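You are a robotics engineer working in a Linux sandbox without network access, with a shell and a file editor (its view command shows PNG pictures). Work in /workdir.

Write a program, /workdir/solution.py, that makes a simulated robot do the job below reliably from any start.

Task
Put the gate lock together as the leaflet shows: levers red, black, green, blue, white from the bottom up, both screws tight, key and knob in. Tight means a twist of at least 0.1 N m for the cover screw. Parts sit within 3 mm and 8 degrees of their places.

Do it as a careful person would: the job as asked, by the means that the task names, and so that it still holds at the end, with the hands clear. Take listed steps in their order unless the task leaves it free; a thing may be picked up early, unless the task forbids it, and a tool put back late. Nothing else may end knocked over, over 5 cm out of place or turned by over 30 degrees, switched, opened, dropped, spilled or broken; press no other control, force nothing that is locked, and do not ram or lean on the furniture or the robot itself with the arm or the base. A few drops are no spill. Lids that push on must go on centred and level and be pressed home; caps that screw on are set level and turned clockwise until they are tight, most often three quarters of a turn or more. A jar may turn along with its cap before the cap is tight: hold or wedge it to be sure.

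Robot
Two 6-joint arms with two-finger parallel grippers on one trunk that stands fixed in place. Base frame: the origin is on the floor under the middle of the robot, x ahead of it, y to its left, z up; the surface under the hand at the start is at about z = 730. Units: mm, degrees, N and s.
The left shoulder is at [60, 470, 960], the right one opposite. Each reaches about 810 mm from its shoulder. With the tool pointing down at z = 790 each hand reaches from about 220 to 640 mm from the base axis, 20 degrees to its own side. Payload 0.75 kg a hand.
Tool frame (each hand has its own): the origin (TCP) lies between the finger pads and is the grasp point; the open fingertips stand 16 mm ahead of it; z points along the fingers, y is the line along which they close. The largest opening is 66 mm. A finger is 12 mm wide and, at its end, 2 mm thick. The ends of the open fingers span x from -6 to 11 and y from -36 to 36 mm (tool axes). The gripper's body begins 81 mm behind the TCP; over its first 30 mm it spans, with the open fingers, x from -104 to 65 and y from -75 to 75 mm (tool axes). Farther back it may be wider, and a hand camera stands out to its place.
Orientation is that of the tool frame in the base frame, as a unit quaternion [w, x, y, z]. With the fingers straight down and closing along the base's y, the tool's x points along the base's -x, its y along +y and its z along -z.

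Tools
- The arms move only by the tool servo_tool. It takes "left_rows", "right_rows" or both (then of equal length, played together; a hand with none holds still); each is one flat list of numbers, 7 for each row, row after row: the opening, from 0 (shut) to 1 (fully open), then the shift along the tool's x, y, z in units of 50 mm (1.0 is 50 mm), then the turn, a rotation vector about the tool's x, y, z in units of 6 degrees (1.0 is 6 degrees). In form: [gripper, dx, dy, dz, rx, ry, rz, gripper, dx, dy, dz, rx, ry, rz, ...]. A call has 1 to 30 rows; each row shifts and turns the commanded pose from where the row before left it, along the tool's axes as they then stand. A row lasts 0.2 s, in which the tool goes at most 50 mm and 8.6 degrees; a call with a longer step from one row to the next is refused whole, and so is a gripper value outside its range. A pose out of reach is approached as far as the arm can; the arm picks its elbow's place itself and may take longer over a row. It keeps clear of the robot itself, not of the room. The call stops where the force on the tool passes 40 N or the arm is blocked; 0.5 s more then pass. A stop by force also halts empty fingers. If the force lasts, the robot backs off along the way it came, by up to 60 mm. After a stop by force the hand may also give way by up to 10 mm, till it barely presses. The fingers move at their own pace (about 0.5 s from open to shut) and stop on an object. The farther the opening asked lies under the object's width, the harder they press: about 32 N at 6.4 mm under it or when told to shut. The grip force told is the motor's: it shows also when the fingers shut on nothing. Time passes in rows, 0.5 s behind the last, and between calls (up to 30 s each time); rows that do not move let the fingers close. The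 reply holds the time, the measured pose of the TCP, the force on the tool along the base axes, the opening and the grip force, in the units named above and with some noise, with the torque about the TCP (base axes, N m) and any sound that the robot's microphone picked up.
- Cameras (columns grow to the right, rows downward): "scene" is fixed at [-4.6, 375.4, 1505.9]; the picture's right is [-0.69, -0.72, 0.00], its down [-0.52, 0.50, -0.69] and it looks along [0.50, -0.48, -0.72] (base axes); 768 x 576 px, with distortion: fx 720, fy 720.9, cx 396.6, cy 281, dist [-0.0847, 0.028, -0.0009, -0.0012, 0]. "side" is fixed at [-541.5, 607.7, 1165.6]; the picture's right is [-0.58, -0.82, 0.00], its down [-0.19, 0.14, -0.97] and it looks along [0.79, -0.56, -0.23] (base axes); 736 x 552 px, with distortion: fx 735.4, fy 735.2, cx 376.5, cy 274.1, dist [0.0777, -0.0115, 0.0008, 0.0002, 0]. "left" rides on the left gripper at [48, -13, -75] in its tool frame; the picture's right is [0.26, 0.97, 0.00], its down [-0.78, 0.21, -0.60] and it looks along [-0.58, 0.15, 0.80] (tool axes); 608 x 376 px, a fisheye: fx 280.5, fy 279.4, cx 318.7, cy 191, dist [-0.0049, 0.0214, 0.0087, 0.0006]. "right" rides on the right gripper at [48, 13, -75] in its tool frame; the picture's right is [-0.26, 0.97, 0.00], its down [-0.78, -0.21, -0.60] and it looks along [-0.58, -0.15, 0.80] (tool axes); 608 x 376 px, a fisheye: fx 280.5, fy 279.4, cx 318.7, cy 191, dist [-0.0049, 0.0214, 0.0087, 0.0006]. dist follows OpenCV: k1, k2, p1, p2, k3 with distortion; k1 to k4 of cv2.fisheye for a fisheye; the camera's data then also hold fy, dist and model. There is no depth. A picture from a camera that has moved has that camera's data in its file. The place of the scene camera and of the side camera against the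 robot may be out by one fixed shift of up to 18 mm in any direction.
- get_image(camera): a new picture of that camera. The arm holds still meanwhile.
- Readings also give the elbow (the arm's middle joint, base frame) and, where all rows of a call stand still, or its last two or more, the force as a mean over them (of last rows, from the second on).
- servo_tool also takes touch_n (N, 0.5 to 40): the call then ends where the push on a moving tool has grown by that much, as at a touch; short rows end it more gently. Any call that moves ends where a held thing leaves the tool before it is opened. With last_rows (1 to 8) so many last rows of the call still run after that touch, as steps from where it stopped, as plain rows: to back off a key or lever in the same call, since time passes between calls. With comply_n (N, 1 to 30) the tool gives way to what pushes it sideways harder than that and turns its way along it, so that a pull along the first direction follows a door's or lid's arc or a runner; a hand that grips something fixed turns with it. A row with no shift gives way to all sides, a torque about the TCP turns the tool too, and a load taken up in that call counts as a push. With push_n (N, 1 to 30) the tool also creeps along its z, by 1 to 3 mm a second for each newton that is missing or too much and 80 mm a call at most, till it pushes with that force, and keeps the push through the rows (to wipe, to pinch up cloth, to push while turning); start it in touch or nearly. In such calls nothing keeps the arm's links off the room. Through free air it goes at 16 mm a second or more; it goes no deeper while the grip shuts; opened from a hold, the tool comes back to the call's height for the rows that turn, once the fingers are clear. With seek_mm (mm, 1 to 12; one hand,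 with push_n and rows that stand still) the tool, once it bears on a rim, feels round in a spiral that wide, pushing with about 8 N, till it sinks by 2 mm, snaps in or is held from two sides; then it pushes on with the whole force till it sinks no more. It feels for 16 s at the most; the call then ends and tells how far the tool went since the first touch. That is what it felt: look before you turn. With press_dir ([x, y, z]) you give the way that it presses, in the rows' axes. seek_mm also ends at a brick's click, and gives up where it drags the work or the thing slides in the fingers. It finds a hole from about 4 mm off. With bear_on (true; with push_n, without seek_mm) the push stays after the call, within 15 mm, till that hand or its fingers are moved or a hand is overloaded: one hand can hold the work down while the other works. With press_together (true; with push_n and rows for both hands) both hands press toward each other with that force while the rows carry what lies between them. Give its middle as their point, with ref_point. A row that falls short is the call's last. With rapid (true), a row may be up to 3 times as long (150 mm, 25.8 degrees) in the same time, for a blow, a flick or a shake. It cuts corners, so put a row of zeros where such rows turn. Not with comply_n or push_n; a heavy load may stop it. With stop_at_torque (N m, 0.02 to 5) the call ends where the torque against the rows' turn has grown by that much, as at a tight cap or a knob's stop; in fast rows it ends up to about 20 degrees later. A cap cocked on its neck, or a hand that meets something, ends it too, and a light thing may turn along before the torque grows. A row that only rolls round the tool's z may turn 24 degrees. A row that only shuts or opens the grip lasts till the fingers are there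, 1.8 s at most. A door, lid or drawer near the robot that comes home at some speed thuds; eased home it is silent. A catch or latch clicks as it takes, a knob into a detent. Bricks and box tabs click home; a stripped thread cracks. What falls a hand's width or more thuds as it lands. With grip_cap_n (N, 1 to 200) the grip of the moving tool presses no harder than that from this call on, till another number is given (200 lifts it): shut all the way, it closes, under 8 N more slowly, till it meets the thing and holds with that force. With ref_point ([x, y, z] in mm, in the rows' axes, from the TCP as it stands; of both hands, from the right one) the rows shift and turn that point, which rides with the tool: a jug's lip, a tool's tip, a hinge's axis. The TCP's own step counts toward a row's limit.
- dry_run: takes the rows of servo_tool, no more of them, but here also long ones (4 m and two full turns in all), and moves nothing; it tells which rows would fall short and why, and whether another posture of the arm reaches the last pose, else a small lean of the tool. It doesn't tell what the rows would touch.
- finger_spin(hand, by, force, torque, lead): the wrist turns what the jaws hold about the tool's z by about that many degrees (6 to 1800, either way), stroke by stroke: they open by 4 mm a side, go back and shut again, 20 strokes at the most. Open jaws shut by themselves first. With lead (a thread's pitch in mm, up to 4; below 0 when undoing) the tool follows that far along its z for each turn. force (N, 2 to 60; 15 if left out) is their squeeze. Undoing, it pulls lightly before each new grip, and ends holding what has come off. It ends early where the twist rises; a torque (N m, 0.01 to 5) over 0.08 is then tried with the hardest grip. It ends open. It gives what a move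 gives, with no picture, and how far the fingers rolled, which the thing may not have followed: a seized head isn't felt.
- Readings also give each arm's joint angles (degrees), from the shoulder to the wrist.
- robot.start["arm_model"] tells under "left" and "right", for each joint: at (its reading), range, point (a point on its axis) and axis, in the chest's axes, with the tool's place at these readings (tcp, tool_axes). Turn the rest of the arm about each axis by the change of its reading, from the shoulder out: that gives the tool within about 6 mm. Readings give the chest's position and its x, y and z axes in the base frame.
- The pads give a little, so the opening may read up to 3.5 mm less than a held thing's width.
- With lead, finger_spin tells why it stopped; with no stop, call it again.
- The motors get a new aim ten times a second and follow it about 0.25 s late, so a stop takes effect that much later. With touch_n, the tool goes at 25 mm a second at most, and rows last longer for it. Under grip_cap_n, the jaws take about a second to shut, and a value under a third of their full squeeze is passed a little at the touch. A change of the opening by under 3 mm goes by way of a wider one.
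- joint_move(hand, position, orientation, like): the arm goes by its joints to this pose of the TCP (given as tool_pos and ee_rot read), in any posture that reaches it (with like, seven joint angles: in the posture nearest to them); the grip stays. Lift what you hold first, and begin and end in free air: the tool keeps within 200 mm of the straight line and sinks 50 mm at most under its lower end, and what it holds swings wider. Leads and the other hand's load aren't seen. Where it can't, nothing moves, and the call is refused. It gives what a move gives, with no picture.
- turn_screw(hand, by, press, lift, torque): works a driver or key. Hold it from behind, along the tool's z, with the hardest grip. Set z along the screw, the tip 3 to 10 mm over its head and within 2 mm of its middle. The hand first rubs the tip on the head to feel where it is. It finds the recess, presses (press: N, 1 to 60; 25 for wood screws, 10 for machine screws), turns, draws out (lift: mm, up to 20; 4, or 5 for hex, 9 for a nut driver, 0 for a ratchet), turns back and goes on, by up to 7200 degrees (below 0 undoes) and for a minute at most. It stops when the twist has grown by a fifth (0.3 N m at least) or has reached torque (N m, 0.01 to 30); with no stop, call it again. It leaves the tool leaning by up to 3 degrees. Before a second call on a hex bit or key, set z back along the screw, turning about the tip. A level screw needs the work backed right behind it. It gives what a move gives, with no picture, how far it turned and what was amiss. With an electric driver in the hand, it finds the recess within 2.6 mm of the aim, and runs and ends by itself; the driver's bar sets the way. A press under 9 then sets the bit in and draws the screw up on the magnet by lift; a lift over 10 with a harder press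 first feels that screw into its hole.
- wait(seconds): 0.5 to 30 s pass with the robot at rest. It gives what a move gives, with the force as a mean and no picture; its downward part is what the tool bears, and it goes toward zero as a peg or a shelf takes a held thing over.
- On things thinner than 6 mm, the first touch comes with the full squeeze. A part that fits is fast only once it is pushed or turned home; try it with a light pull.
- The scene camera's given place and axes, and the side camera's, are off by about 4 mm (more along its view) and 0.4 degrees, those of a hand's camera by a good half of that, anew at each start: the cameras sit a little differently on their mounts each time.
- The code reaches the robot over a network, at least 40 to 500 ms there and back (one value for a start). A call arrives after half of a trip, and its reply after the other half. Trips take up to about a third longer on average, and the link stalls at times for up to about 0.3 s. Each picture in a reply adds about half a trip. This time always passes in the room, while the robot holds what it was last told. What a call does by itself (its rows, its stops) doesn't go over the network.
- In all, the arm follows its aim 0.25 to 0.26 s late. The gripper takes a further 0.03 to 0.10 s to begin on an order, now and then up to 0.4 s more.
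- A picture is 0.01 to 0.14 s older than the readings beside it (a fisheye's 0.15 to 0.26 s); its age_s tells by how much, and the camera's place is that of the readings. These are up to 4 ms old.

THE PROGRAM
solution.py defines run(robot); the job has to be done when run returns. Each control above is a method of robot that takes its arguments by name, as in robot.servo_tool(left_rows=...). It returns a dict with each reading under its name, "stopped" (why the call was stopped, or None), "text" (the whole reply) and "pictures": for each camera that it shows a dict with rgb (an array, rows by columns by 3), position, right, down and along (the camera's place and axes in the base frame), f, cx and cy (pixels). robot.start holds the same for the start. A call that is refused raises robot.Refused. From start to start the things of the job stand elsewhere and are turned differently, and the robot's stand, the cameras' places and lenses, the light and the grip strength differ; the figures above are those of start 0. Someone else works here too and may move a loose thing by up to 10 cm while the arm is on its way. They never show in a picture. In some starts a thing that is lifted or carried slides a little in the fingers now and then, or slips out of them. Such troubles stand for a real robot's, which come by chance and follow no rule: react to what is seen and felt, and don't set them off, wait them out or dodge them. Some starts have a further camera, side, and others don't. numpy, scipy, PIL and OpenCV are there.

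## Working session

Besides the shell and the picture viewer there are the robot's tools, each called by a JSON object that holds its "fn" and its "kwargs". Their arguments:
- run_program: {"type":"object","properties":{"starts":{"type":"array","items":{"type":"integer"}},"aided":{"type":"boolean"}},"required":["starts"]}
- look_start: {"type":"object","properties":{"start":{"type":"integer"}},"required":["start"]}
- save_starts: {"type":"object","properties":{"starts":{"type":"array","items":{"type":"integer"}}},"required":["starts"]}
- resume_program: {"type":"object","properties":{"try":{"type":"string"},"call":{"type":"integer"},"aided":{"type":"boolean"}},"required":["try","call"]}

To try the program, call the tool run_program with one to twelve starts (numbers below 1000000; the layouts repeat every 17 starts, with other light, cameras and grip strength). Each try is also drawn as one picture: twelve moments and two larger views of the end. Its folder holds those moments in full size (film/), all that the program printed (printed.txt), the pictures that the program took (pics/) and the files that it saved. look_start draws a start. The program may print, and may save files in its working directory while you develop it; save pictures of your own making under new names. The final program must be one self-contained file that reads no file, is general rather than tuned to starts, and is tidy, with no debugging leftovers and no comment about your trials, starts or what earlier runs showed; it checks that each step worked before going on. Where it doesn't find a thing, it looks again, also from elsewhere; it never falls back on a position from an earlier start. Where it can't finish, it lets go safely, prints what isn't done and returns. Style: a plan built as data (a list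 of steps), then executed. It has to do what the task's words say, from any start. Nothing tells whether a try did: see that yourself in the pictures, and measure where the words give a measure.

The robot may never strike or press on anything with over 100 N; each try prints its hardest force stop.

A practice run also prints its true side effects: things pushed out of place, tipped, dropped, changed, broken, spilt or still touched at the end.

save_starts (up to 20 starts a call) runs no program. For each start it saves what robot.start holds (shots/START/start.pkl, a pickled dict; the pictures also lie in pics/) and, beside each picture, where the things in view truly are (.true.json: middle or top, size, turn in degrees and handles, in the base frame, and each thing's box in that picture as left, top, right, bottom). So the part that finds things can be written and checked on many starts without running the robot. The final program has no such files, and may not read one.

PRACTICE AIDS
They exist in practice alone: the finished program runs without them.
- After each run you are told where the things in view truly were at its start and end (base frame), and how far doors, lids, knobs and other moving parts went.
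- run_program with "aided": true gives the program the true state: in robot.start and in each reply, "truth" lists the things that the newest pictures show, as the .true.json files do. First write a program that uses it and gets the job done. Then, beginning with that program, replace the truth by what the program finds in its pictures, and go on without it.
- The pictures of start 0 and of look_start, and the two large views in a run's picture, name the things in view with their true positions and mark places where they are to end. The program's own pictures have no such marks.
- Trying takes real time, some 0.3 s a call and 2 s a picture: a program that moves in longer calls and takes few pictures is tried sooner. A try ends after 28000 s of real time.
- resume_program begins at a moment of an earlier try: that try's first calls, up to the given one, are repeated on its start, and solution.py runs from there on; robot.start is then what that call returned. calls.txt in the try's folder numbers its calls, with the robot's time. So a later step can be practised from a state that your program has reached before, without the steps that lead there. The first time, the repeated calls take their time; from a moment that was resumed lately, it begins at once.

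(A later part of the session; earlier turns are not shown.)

View /workdir/m2.png

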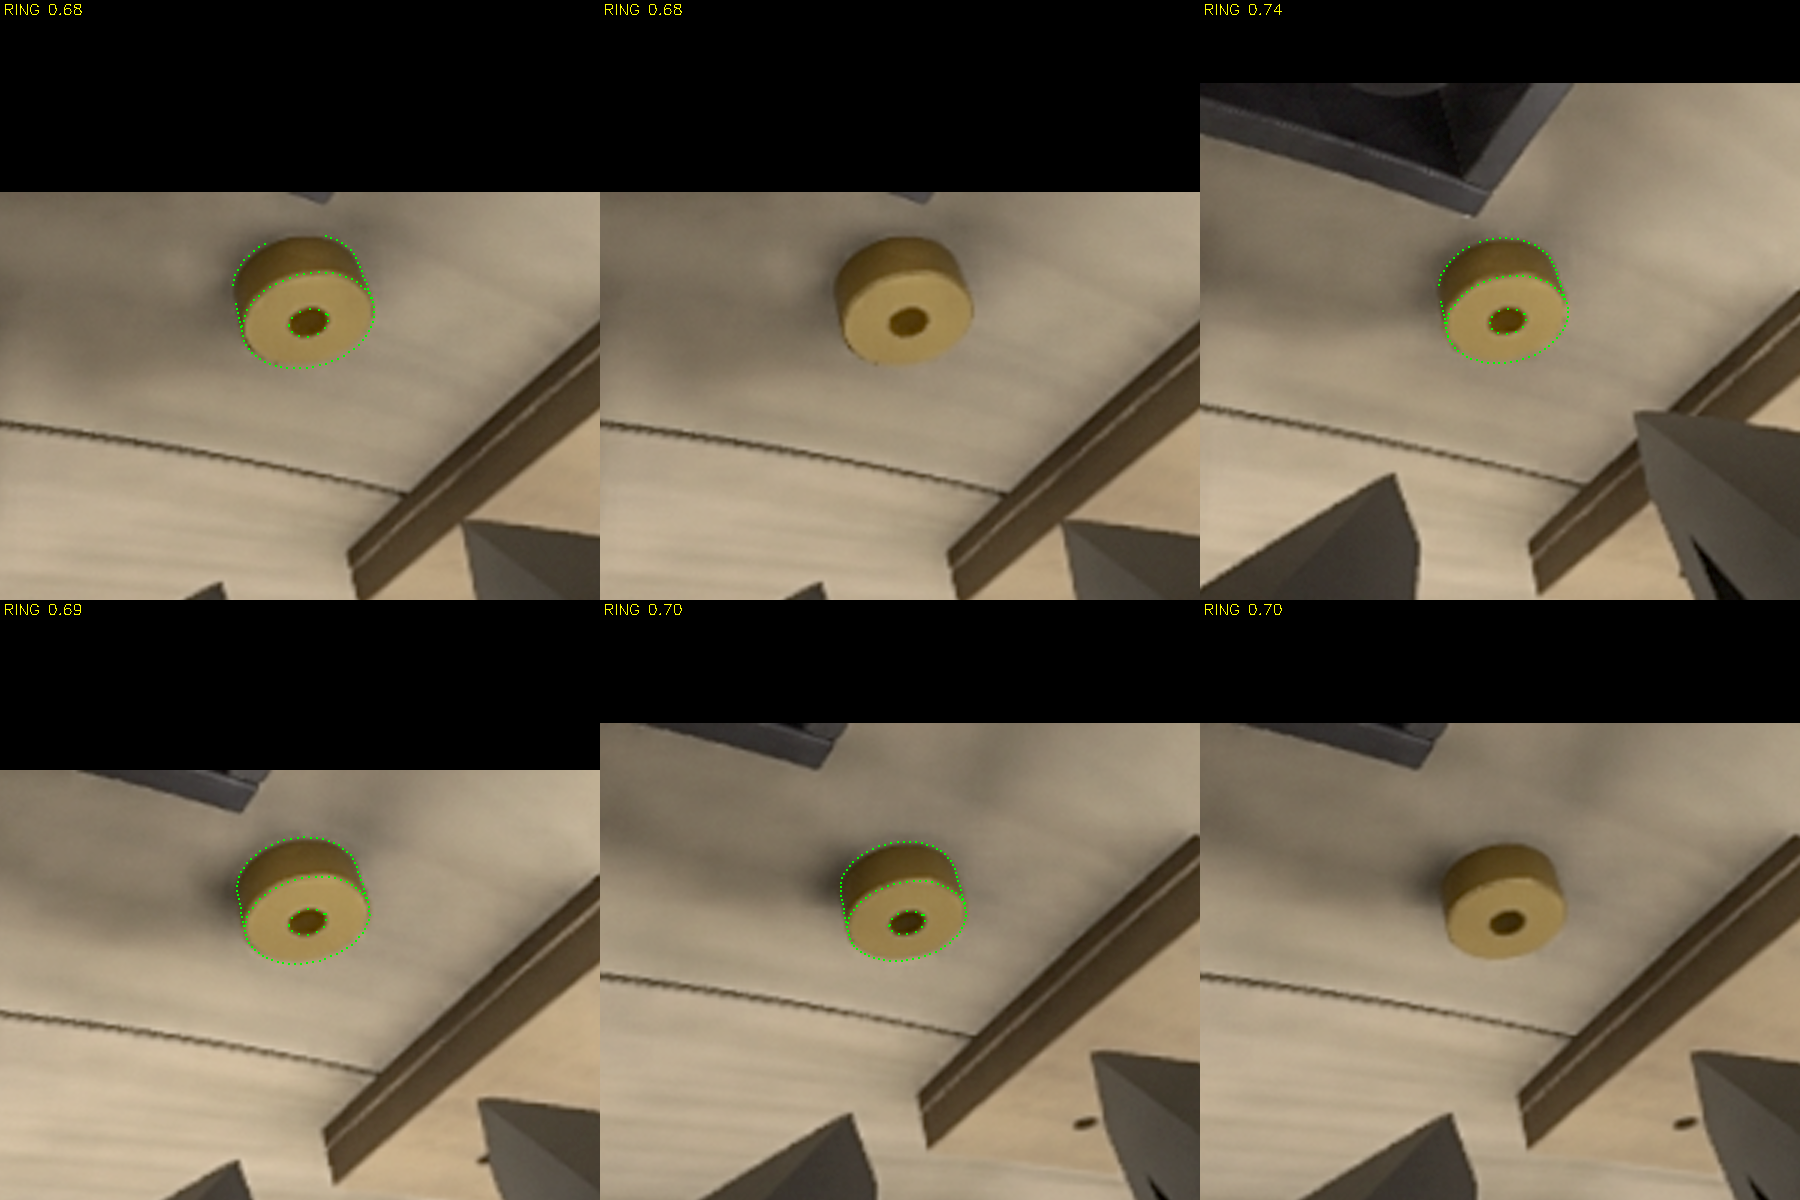

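View /workdir/m1.png

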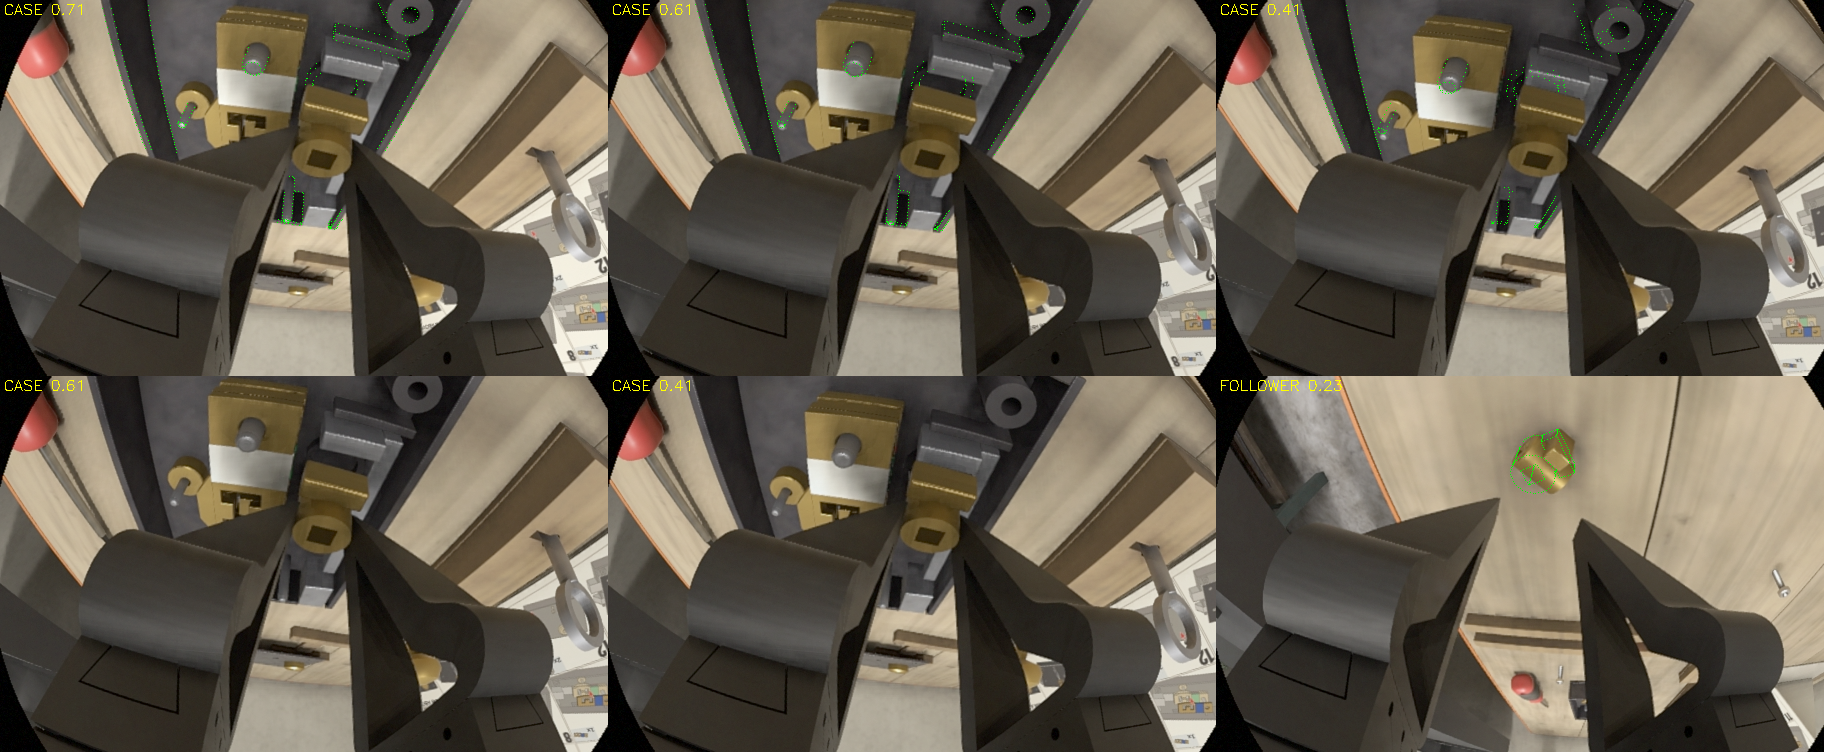

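```bash
cd /workdir; ls; ls runs | tail -20; wc -l src/*; cat src/10_geometry* src/20_shapes*
```

```text
build.py
dev
m1.png
m2.png
pics
runs
shots
solution.py
src
start0
033_start1
034_start1
035_start1
036_start1
036_start2
036_start3
036_start4
037_start1
037_start2
037_start3
037_start5
038_start1
039_start1
040_start1
041_start1
042_start1
043_start17
043_start18
043_start21
043_start31
  153 src/10_geometry.py
  131 src/20_shapes.py
   95 src/25_models.py
  203 src/30_vision.py
  242 src/50_arm.py
   74 src/55_calibration.py
  123 src/60_parts.py
  173 src/65_finding.py
  156 src/70_scene.py
  168 src/75_routes.py
  220 src/80_skills.py
  275 src/90_plan.py
 2013 total
"""Put the gate lock together with two arms, guided by the hand cameras.

Every thing is a small solid model that is found by its colours and then fitted to the edges in a
picture. The same fits calibrate the arms. Poses are 4x4 matrices, in mm and degrees.
"""
import functools
import itertools
import math
from dataclasses import dataclass, field, replace

import cv2
import numpy as np
from scipy.spatial.transform import Rotation

TABLE = 730.0


# ---------------------------------------------------------------- geometry

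def frame(rotation=None, position=(0, 0, 0)):
    pose = np.eye(4)
    pose[:3, 3] = position
    if rotation is not None:
        pose[:3, :3] = rotation
    return pose


def shift(x=0, y=0, z=0):
    return frame(None, (x, y, z))


def turn(axis, degrees):
    i, j = {"x": (1, 2), "y": (2, 0), "z": (0, 1)}[axis]
    c, s = math.cos(math.radians(degrees)), math.sin(math.radians(degrees))
    pose = np.eye(4)
    pose[i, i], pose[i, j], pose[j, i], pose[j, j] = c, -s, s, c
    return pose


def inv(pose):
    return frame(pose[:3, :3].T, -pose[:3, :3].T @ pose[:3, 3])


def apply(pose, points):
    return np.asarray(points, float) @ pose[:3, :3].T + pose[:3, 3]


def twist(x):
    """The pose for a shift and a rotation vector."""
    return frame(cv2.Rodrigues(np.radians(x[3:]))[0], x[:3])


def untwist(pose):
    return np.r_[pose[:3, 3], np.degrees(Rotation.from_matrix(pose[:3, :3]).as_rotvec())]


def adjoint(pose):
    """Carries small twists from the pose's own axes into those that it is given in."""
    rotation = pose[:3, :3]
    matrix = np.zeros((6, 6))
    matrix[:3, :3] = matrix[3:, 3:] = rotation
    matrix[:3, 3:] = np.radians(np.cross(pose[:3, 3], rotation.T).T)
    return matrix


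def unit(vectors):
    return vectors / (np.linalg.norm(vectors, axis=-1, keepdims=True) + 1e-12)


def angle(a, b):
    return math.degrees(math.acos(np.clip(a @ b, -1, 1)))


def heading(pose):
    return math.degrees(math.atan2(pose[1, 0], pose[0, 0]))


def level(pose, height):
    return shift(*pose[:2, 3], height) @ turn("z", heading(pose))


def raised(pose, by):
    return shift(z=by) @ pose


def swung(pose, point, degrees):
    """Turned about the upright axis through a point."""
    return shift(*point) @ turn("z", degrees) @ shift(*-point) @ pose


def rescale(value, low, high):
    """0 at low, 1 at high, clipped."""
    return np.clip((value - low) / (high - low), 0, 1)


UP = np.array([0.0, 0.0, 1.0])
DOWN = turn("y", 180)


# ---------------------------------------------------------------- kinematics

SHOULDERS = {"left": (60, 470, 960), "right": (60, -470, 960)}
UPPER_ARM, FOREARM, HAND, ELBOW_OFFSET = 305.9, 300.0, 199.8, 11.3
JOINT_LOW = np.array([-170, -100, 24, -115, 10, -170])
JOINT_HIGH = np.array([170, 70, 140, 115, 121, 170])
JOINT_AXES = (2, 1, 1, 2, 1, 2)
JOINT_SIGNS = {"left": (-1, 1, 1, -1, 1, -1), "right": (1, 1, 1, 1, 1, 1)}


def joint_frames(hand, q):
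    """The frames of the six joints, then that of the tool."""
    links = (turn("z", q[0]), turn("y", q[1] + ELBOW_OFFSET),
             shift(z=UPPER_ARM) @ turn("y", q[2] - ELBOW_OFFSET), turn("z", q[3]),
             shift(z=FOREARM) @ turn("y", q[4]), turn("z", q[5]), shift(z=HAND))
    return list(itertools.accumulate(links, np.matmul, initial=shift(*SHOULDERS[hand])))[1:]


def forward(hand, q):
    return joint_frames(hand, q)[-1]


def wrist_reach(hand, pose):
    """The wrist's place as seen from the shoulder."""
    return pose[:3, 3] - HAND * pose[:3, 2] - SHOULDERS[hand]


def bearing(hand, point):
    x, y, _ = point - SHOULDERS[hand]
    return math.degrees(math.atan2(y, x))


def reach(hand, point):
    return np.linalg.norm((point - SHOULDERS[hand])[:2])


def inverse(hand, pose):
    """Joint angles, elbow up; the arm is stretched toward a pose that lies too far."""
    wrist = wrist_reach(hand, pose)
    d = np.clip(np.linalg.norm(wrist), 50, UPPER_ARM + FOREARM - 1.7)
    base = math.degrees(math.atan2(wrist[1], wrist[0]))
    lean = angle(unit(wrist), UP)
    upper = lean - math.degrees(math.acos((UPPER_ARM**2 + d * d - FOREARM**2) / (2 * UPPER_ARM * d)))
    lower = lean + math.degrees(math.acos((FOREARM**2 + d * d - UPPER_ARM**2) / (2 * FOREARM * d)))
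    m = (turn("z", base) @ turn("y", lower))[:3, :3].T @ pose[:3, :3]
    return np.array([base, upper - ELBOW_OFFSET, lower - upper + ELBOW_OFFSET,
                     math.degrees(math.atan2(m[1, 2], m[0, 2])), angle(m[:, 2], UP),
                     math.degrees(math.atan2(m[2, 1], -m[2, 0]))])


def joint_margin(hand, pose):
    """How many degrees the nearest joint limit is off; below zero where the pose is out of reach."""
    q = inverse(hand, pose)
    return min(np.min(q - JOINT_LOW), np.min(JOINT_HIGH - q))


# ---------------------------------------------------------------- solid models

def circle(x, y, radius, sides):
    a = np.arange(sides) * 2 * np.pi / sides
    radius *= 1 + (np.pi / sides) ** 2 / 3
    return np.c_[x + radius * np.cos(a), y + radius * np.sin(a)]


def prism(outline, z0, z1):
    return np.array([np.c_[outline, np.full(len(outline), z)] for z in (z0, z1)], float)


def box(x0, x1, y0, y1, z0, z1):
    return prism([(x0, y0), (x1, y0), (x1, y1), (x0, y1)], z0, z1)


def lathe(profile, x=0, y=0, sides=16):
    return np.array([np.c_[circle(x, y, r, sides), np.full(sides, z)] for r, z in profile])


def rod(x, y, radius, z0, z1, sides=16):
    return lathe([(radius, z0), (radius, z1)], x, y, sides)


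def area_normal(ring):
    return np.cross(ring - ring[0], np.roll(ring, -1, 0) - ring[0]).sum(0)


MARKS = ("line", "red", "black", "green", "blue", "white")


class Shape:
    """Pieces, each a stack of rings and a kind: a material, "hole", "pit" or one of the flat MARKS."""

    def __init__(self, pieces, step=2.0):
        self.pieces = pieces
        lines, faces = [], []
        for rings, kind in pieces:
            if area_normal(rings[0]) @ (rings[-1] - rings[0]).mean(0) < 0:
                rings = rings[:, ::-1]
            lines += self._lines(rings, kind)
            faces += self._faces(rings, kind)
        self.triangles, self.normals, self.signs = map(np.array, zip(*faces))
        start, end, first, second, marked = map(np.array, zip(*lines))
        lengths = np.linalg.norm(end - start, axis=1)
        counts = np.maximum(1, np.round(lengths / step)).astype(int)
        line = np.repeat(np.arange(len(counts)), counts)
        along = np.concatenate([(np.arange(n) + 0.5) / n for n in counts])
        self.points = start[line] + (end - start)[line] * along[:, None]
        self.tangents = unit(end - start)[line]
        self.lengths = (lengths / counts)[line]
        self.sides = first[line], second[line]
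        self.sharp = (((first * second).sum(1) < 0.8) | marked)[line]
        solids = [rings for rings, kind in pieces if kind not in ("hole", "pit", *MARKS)]
        self.corners = np.concatenate([rings.reshape(-1, 3) for rings in solids])
        self.middle = (self.corners.min(0) + self.corners.max(0)) / 2
        self.radius = np.linalg.norm(self.corners - self.middle, axis=1).max()
        self.blocks = np.array([self._block(rings) for rings in solids])

    @staticmethod
    def _normals(rings, kind):
        """Outward normals of the bottom cap, the side faces and the top cap."""
        following = np.roll(rings, -1, 1)
        sides = unit(np.cross(following[1:] - rings[:-1], rings[1:] - following[:-1]))
        top, bottom = unit(area_normal(rings[-1])), -unit(area_normal(rings[0]))
        return top if kind == "pit" else bottom, -sides if kind in ("hole", "pit") else sides, top

    def _lines(self, rings, kind):
        bottom, sides, top = self._normals(rings, kind)
        levels, n = rings.shape[:2]
        if kind in MARKS:
            return [(rings[-1, j - 1], rings[-1, j], top, top, True) for j in range(n)]
        normals = np.concatenate([np.tile(bottom, (1, n, 1)), sides, np.tile(top, (1, n, 1))])
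        return ([(rings[i, j], rings[i, (j + 1) % n], normals[i, j], normals[i + 1, j], False)
                 for i in range(levels) for j in range(n)]
                + [(rings[i, j], rings[i + 1, j], sides[i, j - 1], sides[i, j], False)
                   for i in range(levels - 1) for j in range(n)])

    def _faces(self, rings, kind):
        """Triangles with a sign: the caps of holes and pits cancel the faces that they lie in."""
        if kind in MARKS:
            return []
        bottom, sides, top = self._normals(rings, kind)
        levels, n = rings.shape[:2]
        faces = []
        for i, j in itertools.product(range(levels - 1), range(n)):
            a, b, c, d = rings[i, j], rings[i, (j + 1) % n], rings[i + 1, (j + 1) % n], rings[i + 1, j]
            faces += [((a, b, c), sides[i, j], 1), ((a, c, d), sides[i, j], 1)]
        for ring, normal, cut in ((rings[0], bottom, kind == "hole"), (rings[-1], top, kind in ("hole", "pit"))):
            areas = np.cross(ring[1:-1] - ring[0], ring[2:] - ring[0]) @ top
            faces += [((ring[0], ring[j], ring[j + 1]), normal, np.sign(area) * (-1 if cut else 1))
                      for j, area in enumerate(areas, 1) if abs(area) > 1e-6]
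        return faces

    @staticmethod
    def _block(rings):
        """A box around a piece (middle, half size, radius of its upright edges) for clearances."""
        low, high = rings.min((0, 1)), rings.max((0, 1))
        half = (high - low) / 2
        return np.r_[(low + high) / 2, half, half[0] if abs(half[0] - half[1]) < 0.01 < rings.shape[1] - 8 else 0]

    def hits(self, eye, points):
        """Which faces, of those that are turned to the eye, lie between it and each point."""
        facing = np.flatnonzero(((eye - self.triangles[:, 0]) * self.normals).sum(1) > 0)
        corners = self.triangles[facing] - eye
        planes = np.cross(corners, np.roll(corners, -1, 1))
        volume = (planes[:, 0] * corners[:, 2]).sum(1)
        planes = (planes * np.sign(volume)[:, None, None]).astype(np.float32)
        rays = (points - eye - 0.7 * unit(points - eye) + (3e-4, 6e-4, 1e-4)).astype(np.float32)
        a, b, c = (rays @ planes[:, k].T for k in range(3))
        return facing, (a > 0) & (b > 0) & (c > 0) & (a + b + c > np.abs(volume).astype(np.float32))

    def hides(self, eye, points):
        facing, crossed = self.hits(eye, points)
        return crossed @ self.signs[facing].astype(np.float32) > 0.5

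    def seen_edges(self, eye):
        view = unit(eye - self.points)
        a, b = ((view * normals).sum(1) for normals in self.sides)
        index = np.flatnonzero(np.where(self.sharp, (a > 0.03) | (b > 0.03), a * b < 0))
        return index[~self.hides(eye, self.points[index] + 0.15 * (self.sides[0] + self.sides[1])[index])]

    def distance(self, points):
        """Rough distance of each point from the solid, below zero inside."""
        rounding = self.blocks[:, 6]
        d = np.abs(points[:, None] - self.blocks[:, :3]) - self.blocks[:, 3:6]
        dx, dy, dz = d[..., 0] + rounding, d[..., 1] + rounding, d[..., 2]
        flat = np.hypot(np.maximum(dx, 0), np.maximum(dy, 0)) + np.minimum(np.maximum(dx, dy), 0) - rounding
        return (np.hypot(np.maximum(flat, 0), np.maximum(dz, 0)) + np.minimum(np.maximum(flat, dz), 0)).min(1)
```

```bash
cd /workdir; cat src/25_models* src/30_vision*
```

```text
# The origin of each model lies in its bottom face. The case's x points to the end with the gaps.

CASE = Shape([
    (box(-85, 85, -60, -56, 0, 29), "dark"), (box(-85, 85, 56, 60, 0, 29), "dark"),
    (box(-85, -81, -56, 56, 0, 29), "dark"), (box(-81, 85, -56, 56, 0, 4), "dark"),
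    (box(81, 85, -56, -16, 4, 29), "dark"), (box(81, 85, 12, 35, 4, 29), "dark"),
    (box(81, 85, 54.6, 56, 4, 29), "dark"),
    (rod(-68, 43, 7.6, 4, 29), "dark"), (rod(-68, 43, 2.6, 12, 29, 12), "pit"),
    (rod(66, -43, 7.6, 4, 29), "dark"), (rod(66, -43, 2.6, 12, 29, 12), "pit"),
    (lathe([(3.9, 4), (3.9, 35), (2.7, 37)], -40, -2), "dark"), (rod(2, -36, 1.9, 4, 27, 12), "dark"),
    (lathe([(3, 4), (3, 34.5), (1.8, 36.5)], 66, 23, 12), "dark"),
    (rod(-18, 32, 13.6, 4, 8.2, 24), "dark"), (rod(-18, 32, 10.4, 4, 8.2, 24), "pit"),
    (box(-48, -44.7, 24.4, 55.5, 4, 14), "dark"), (box(10.5, 30, 41.7, 44.8, 4, 14), "dark")], 2.5)

BOLT = Shape([
    (box(22, 78, -12.7, 12.7, 0, 24.5), "steel"), (box(-78, 22, -11.8, 11.8, 0, 3.5), "steel"),
    (box(-75, -47.4, -5, 5, 0, 3.5), "hole"), (box(-20.8, -15.2, -2.8, 2.8, 3.5, 23.5), "steel")])

LATCH = Shape([
    (prism([(30, 0), (72, 0), (72, 4), (57.6, 23.5), (30, 23.5)], -8.75, 8.75)[..., [0, 2, 1]], "steel"),
    (box(-72, 30, 2, 9.4, 0, 11), "steel"), (box(-72, -64.5, -21.4, 2, 0, 17), "steel")])

RING = Shape([(rod(0, 0, 9.2, 0, 9, 20), "brass"), (rod(0, 0, 2.75, 0, 9, 12), "hole")], 1.0)

FOLLOWER = Shape([
    (rod(0, 0, 10.2, 0, 24.5, 24), "brass"), (box(-4.3, 4.3, -4.3, 4.3, 0, 24.5), "hole"),
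    (box(-16.2, -8.4, -10.5, 10.5, 6.2, 16.3), "brass")], 1.2)

KEYHOLE = np.r_[np.roll(circle(2, -36.3, 6.1, 12), 2, 0)[:-1], [(-1.1, -54.5), (5.1, -54.5)]]
COVER = Shape([
    (box(-85, 85, -60, 60, 0, 2.6), "dark"), (lathe([(16, 2.6), (16, 9.3), (13.1, 12.7)], -18, 32, 24), "brass"),
    (rod(-18, 32, 6.05, 0, 12.7), "hole"), (prism(KEYHOLE, 0, 2.6), "hole"),
    (rod(-68, 43, 3.4, 0, 2.6, 12), "hole"), (rod(66, -43, 3.4, 0, 2.6, 12), "hole"),
    (rod(-40, -2, 4.55, 0, 2.6, 12), "hole"), (rod(66, 23, 3.7, 0, 2.6, 12), "hole")])

SCREW = Shape([
    (rod(0, 0, 3, 0, 19.5, 12), "steel"),
    (lathe([(5.4, 19.5), (5.4, 22), (5.05, 23), (4.3, 23.7), (3, 24)]), "steel")], 0.8)

KEY = Shape([
    (rod(0, 68, 17.85, -2.9, 2.9, 24)[..., [2, 0, 1]], "steel"),
    (rod(0, 68, 13.2, -2.9, 2.9, 24)[..., [2, 0, 1]], "hole"),
    (rod(0, 0, 4.7, 0, 52.3), "steel"), (box(-1.75, 1.75, -16.2, -4.1, 0.8, 15), "steel")], 1.5)

KNOB = Shape([
    (box(-4, 4, -4, 4, 0, 31), "steel"), (rod(0, 0, 10.8, 31, 37, 20), "brass"), (rod(0, 0, 8, 37, 44), "brass"),
    (lathe([(11, 44), (17, 47), (20.9, 51), (23, 57), (22.2, 62), (19, 68), (10, 71.5), (2, 72.5)], sides=24), "brass")],
    1.5)

KEY_BLOCK = Shape([(box(-100, 100, -27, 27, 0, 30), "wood")], 3)
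KEY_IN_BLOCK = shift(-50, 0, 6)


def lever(colour, belly, gate):
    """The origin lies in the pivot hole; the belly and the gate in the window differ by colour."""
    low, high = gate - 3.6, gate + 3.6
    body = [(-11, -15), (22.3, -15), (34.1, -15 - belly), (50.1, -15 - belly), (61.5, -15), (66, -15), (66, 15),
            (-11, 15)]
    window = [(30.1, -11.6), (38, -11.6), (38, low), (48.1, low), (48.1, -11.6), (56, -11.6), (56, 5.7),
              (48.1, 5.7), (48.1, high), (38, high), (38, 5.7), (30.1, 5.7)]
    top = 3.6
    return Shape([(prism(body, 0, top), "brass"), (rod(0, 0, 4.6, 0, top), "hole"), (prism(window, 0, top), "hole"),
                  (box(8.1, 25.9, -15, 15, top, top + 0.05), colour)], 1.5)


def finger_pieces(side, grow=0.0):
    """One finger, its tip on the tool's middle plane: a wedge, a knuckle and a base."""
    g = grow
    wedge = np.array([[(22.8 + g, 7.3 - g, -57), (23.3 + g, 32.8 + g, -57), (-21.6 - g, 32.8 + g, -57),
                       (-27.6 - g, 7.3 - g, -57)],
                      [(8.8 + g, -g, 16 + g), (8.8 + g, 1.5 + g, 16 + g), (-1.2 - g, 1.5 + g, 16 + g),
                       (-1.2 - g, -g, 16 + g)]])
    knuckle = rod(18.8, -49.9, 8.8 + g, 7.3 - g, 25.7 + g, 20)[..., [0, 2, 1]]
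    window = np.array([[(2.5, 1.75 + y, -1.6), (11, 6.1 + y, -45), (-13.3, 6.1 + y, -45)] for y in (0.01, -0.01)])
    pieces = [(wedge, "dark"), (knuckle, "dark"), (box(-22, 23, 7, 34, -90, -57), "dark"), (window, "line")]
    return [(rings * (1, side, 1), kind) for rings, kind in pieces]


FINGERS = {side: Shape(finger_pieces(side), 1.5) for side in (-1, 1)}
FINGER_SHADOWS = {side: Shape(finger_pieces(side, 1.0)[:3], 50) for side in (-1, 1)}


def finger_shadows(tool, width):
    return [(FINGER_SHADOWS[side], tool @ shift(y=side * width / 2)) for side in (-1, 1)]


def finger_pair(width):
    """The edges of both fingers that stand out well in the hand's own picture."""
    shape = Shape([(rings + (0, side * width / 2, 0), kind) for side in (-1, 1) for rings, kind in finger_pieces(side)],
                  1.5)
    x, z = shape.points[:, 0], shape.points[:, 2]
    shape.lengths = shape.lengths * ((z > -36) | ((z > -50) & (x < -15)) | ((z > -57) & (x > 24)))
    return shape


# ---------------------------------------------------------------- pictures and edge fitting

def sample(image, pixels):
    pixels = pixels.astype(np.float32)
    return cv2.remap(image, pixels[..., 0], pixels[..., 1], cv2.INTER_LINEAR, borderMode=cv2.BORDER_REPLICATE)


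class Picture:
    """A fisheye picture from a hand, with the arm's state when it was taken."""

    def __init__(self, arm, data):
        self.arm, self.q, self.width = arm, arm.q.copy(), arm.width
        self.rgb = data["rgb"]
        self.focal, self.centre = np.array([data["f"], data["fy"]]), np.array([data["cx"], data["cy"]])
        self.distortion = data["dist"]
        self.image = cv2.GaussianBlur(np.sqrt(self.rgb.astype(np.float32) + 6) * 16, (0, 0), 0.6)
        self.responses = self.materials = None
        self.update()

    def update(self):
        """Take over the arm's newest calibration."""
        self.tool = self.arm.true_pose(self.q)
        self.pose = self.tool @ self.arm.mount
        self.eye = self.pose[:3, 3]

    def project(self, points):
        local = (points - self.eye) @ self.pose[:3, :3]
        radius = np.hypot(local[..., 0], local[..., 1]) + 1e-9
        theta = np.arctan2(radius, local[..., 2])
        t, (k1, k2, k3, k4) = theta * theta, self.distortion
        scale = theta * (1 + t * (k1 + t * (k2 + t * (k3 + t * k4)))) / radius
        return local[..., :2] * scale[..., None] * self.focal + self.centre

    def rays(self, pixels):
        flat = (pixels - self.centre) / self.focal
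        radius = np.linalg.norm(flat, axis=-1) + 1e-9
        grid = np.linspace(0, 1.4, 60)
        theta = np.interp(radius, grid * np.polyval([*self.distortion[::-1], 1], grid * grid), grid)
        local = np.concatenate([flat * (np.sin(theta) / radius)[..., None], np.cos(theta)[..., None]], -1)
        return local @ self.pose[:3, :3].T

    def inside(self, pixels):
        height, width = self.rgb.shape[:2]
        u, v = pixels[..., 0], pixels[..., 1]
        return (u > 3) & (u < width - 4) & (v > 3) & (v < height - 4) & (np.hypot(u - width / 2, v - height / 2) < 295)

    def fingers(self):
        return finger_shadows(self.tool, self.width)

    def hidden(self, points, solids):
        """Which points lie behind one of the (shape, pose) pairs."""
        covered = np.zeros(len(points), bool)
        for shape, pose in solids:
            eye, local = apply(inv(pose), self.eye), apply(inv(pose), points)
            rays, middle = unit(local - eye), shape.middle - eye
            near = ~covered & (np.linalg.norm(np.cross(rays, middle), axis=1) < shape.radius)
            if near.any():
                covered[near] = shape.hides(eye, local[near])
        return covered

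    def outline(self, shape, pose, solids):
        """The visible edge points of a shape: in space, in the picture, their normals and their weights."""
        index = shape.seen_edges(apply(inv(pose), self.eye))
        index = index[(shape.lengths[index] > 0) & self.inside(self.project(apply(pose, shape.points[index])))]
        index = index[~self.hidden(apply(pose, shape.points[index]), solids)]
        points = apply(pose, shape.points[index])
        pixels = self.project(points)
        along = (self.project(points + 0.1 * shape.tangents[index] @ pose[:3, :3].T) - pixels) * 10
        weights = np.minimum(np.linalg.norm(along, axis=1) * shape.lengths[index], 4)
        return points, pixels, unit(along)[:, ::-1] * (1, -1), weights

    def gradients(self, points, pivot):
        """How the points move in the picture with a twist about the pivot: n x 2 x 6."""
        pixels = self.project(points)
        moves = np.stack([(self.project(points + 0.01 * axis) - pixels) * 100 for axis in pivot[:3, :3].T], -1)
        return np.concatenate([moves, np.radians(np.cross(apply(inv(pivot), points)[:, None], moves))], -1)

    def nearest_edges(self, pixels, normals, reach):
        """For each point, how far along its normal the likeliest edge lies, and how clear it is."""
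        steps = np.arange(-reach - 1.5, reach + 1.51, 0.5)
        lines = pixels[:, None] + normals[:, None] * steps[:, None]
        along = normals[:, None, ::-1] * (1, -1)
        profile = sum(sample(self.image, lines + k * along) for k in (-1, 0, 1)) / 3
        slope = np.linalg.norm(profile[:, 2:] - profile[:, :-2], axis=2) / math.sqrt(3)
        before, here, after, steps = slope[:, :-2], slope[:, 1:-1], slope[:, 2:], steps[2:-2]
        peak = (here >= after) & (here > before) & (here > 1.25)
        best = (peak * (here / (here + 5)) ** 2 * np.exp(-0.5 * (steps / (0.6 * reach)) ** 2)).argmax(1)
        at = np.arange(len(pixels)), best
        a, b, c = before[at], here[at], after[at]
        return steps[best] + 0.5 * np.clip(0.5 * (a - c) / (a - 2 * b + c - 1e-6), -1, 1), peak[at] * b * b / (b * b + 6)

    def edge_response(self, level):
        """Edge strength in twelve directions, spread widely (level 0) to not at all (level 2)."""
        if self.responses is None:
            gx, gy = (cv2.Sobel(self.image, cv2.CV_32F, *d, scale=1 / 8) for d in ((1, 0), (0, 1)))
            mean = np.full((1, 3), 1 / 3)
            cos, sin = cv2.transform(gx * gx - gy * gy, mean), cv2.transform(2 * gx * gy, mean)
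            size = cv2.magnitude(cos, sin) + 1e-6
            maps = [np.maximum(cos * math.cos(a) + sin * math.sin(a), 0) ** 2 / (size * (size + 9))
                    for a in np.arange(12) * np.pi / 6]
            self.responses = [np.stack([cv2.GaussianBlur(cv2.dilate(m, np.ones((r + 1, r + 1))), (0, 0), 0.5 + r / 2)
                                        for m in maps]) for r in (4, 2, 0)]
        return self.responses[level]


@dataclass
class Fit:
    pose: np.ndarray
    score: float = 0.0              # share of the model's visible edges that the pictures bear out
    support: float = 0.0            # their length in pixels
    information: np.ndarray = None  # about the shape's own axes


@dataclass
class Guess:
    """A shape at a pose that may be off by sigma (mm, degrees) in the pivot's axes."""
    shape: Shape
    pose: np.ndarray
    pivot: np.ndarray
    sigma: tuple
    solids: list = field(default_factory=list)
    behind_fingers: bool = True

    def moved(self, x):
        return self.pivot @ twist(x) @ inv(self.pivot) @ self.pose

    def outline(self, picture, x):
        solids = self.solids + (picture.fingers() if self.behind_fingers else [])
        return picture.outline(self.shape, self.moved(x), solids)

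    def refine(self, pictures, x=np.zeros(6), reaches=(4, 3, 2, 2)):
        """Pull the model's edges onto the nearest ones in the pictures."""
        prior = np.diag(1 / np.array(self.sigma, float) ** 2)
        for reach in reaches:
            rows = []
            for picture in pictures:
                points, pixels, normals, lengths = self.outline(picture, x)
                if len(points) >= 8:
                    pivot = frame(self.pivot[:3, :3], apply(self.pivot, x[:3]))
                    slopes = np.einsum("nk,nkj->nj", normals, picture.gradients(points, pivot))
                    rows.append((slopes, lengths, *picture.nearest_edges(pixels, normals, reach)))
            if not rows:
                return Fit(self.pose)
            slopes, lengths, offsets, clarity = map(np.concatenate, zip(*rows))
            step = np.zeros(6)
            for width in (0.7, 0.45, 0.3):
                misfit = (offsets - slopes @ step) / (width * reach)
                weights = clarity * lengths * (2 / reach / (1 + misfit**2)) ** 2
                information = slopes.T @ (slopes * weights[:, None])
                step = np.linalg.solve(information + prior, slopes.T @ (weights * offsets) - prior @ x)
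            x = np.r_[x[:3] + step[:3], untwist(twist(step) @ twist(x))[3:]]
        support = clarity * lengths @ np.exp(-0.5 * ((offsets - slopes @ step) / 0.6) ** 2)
        carry = adjoint(inv(pivot) @ self.moved(x))
        return Fit(self.moved(x), support / lengths.sum(), support, carry.T @ information @ carry)

    def search(self, pictures, tries=2000, keep=3):
        """Try many poses around the guess against the edge maps, and refine the best few."""
        random, sigma = np.random.default_rng(0), np.array(self.sigma, float)
        views, metric = [], np.zeros((6, 6))
        for picture in pictures:
            points, pixels, normals, lengths = self.outline(picture, np.zeros(6))
            if len(points) >= 8:
                some = random.permutation(len(points))[:max(60, 160 // len(pictures))]
                moves, normals = picture.gradients(points[some], self.pivot), normals[some]
                direction = np.round(np.arctan2(normals[:, 1], normals[:, 0]) * 12 / np.pi).astype(int) % 12
                views.append((picture, pixels[some] + 0.5, moves, direction, lengths[some] * len(points) / len(some)))
                slopes = np.einsum("nk,nkj->nj", normals, moves)
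                metric += slopes.T @ slopes / len(some)
        if not views:
            return Fit(self.pose)
        metric /= len(views)

        def rate(xs, level):
            total = 0
            for picture, pixels, moves, direction, lengths in views:
                response = picture.edge_response(level)
                u, v = (np.clip(pixels[:, k] + xs @ moves[:, k].T, 0, response.shape[2 - k] - 1).astype(int)
                        for k in (0, 1))
                total = total + response[direction, v, u] @ lengths
            return total / sum(view[4].sum() for view in views) - 0.004 * ((xs / sigma) ** 2).sum(1)

        xs = random.normal(size=(tries, 6)) * sigma
        xs[0] = 0
        xs = xs[np.argsort(-rate(xs, 0))[:40]]
        for level, spread in ((0, 3), (0, 2), (1, 1.5), (1, 1), (2, 0.6)):
            scatter = np.linalg.cholesky(np.linalg.inv(metric * 3 / spread**2 + np.diag(2 / sigma**2)))
            near = xs[:, None] + random.normal(size=(len(xs), 40, 6)) @ scatter.T
            near[:, 0] = xs
            rates = rate(near.reshape(-1, 6), level).reshape(len(xs), -1)
            xs = near[np.arange(len(xs)), rates.argmax(1)][np.argsort(-rates.max(1))]
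        distinct = []
        for x in xs:
            if all((x - other) @ metric @ (x - other) > 2 for other in distinct):
                distinct.append(x)
        return max((self.refine(pictures, x) for x in distinct[:keep]), key=lambda fit: fit.score)

    def search_twice(self, picture, wider, margin=0.05):
        """The fit near the guess, unless a wider search finds a clearly better one."""
        near = self.search([picture])
        far = replace(self, sigma=np.hypot(self.sigma, wider)).search([picture])
        return far if far.score > near.score + margin and far.support > near.support else near
```

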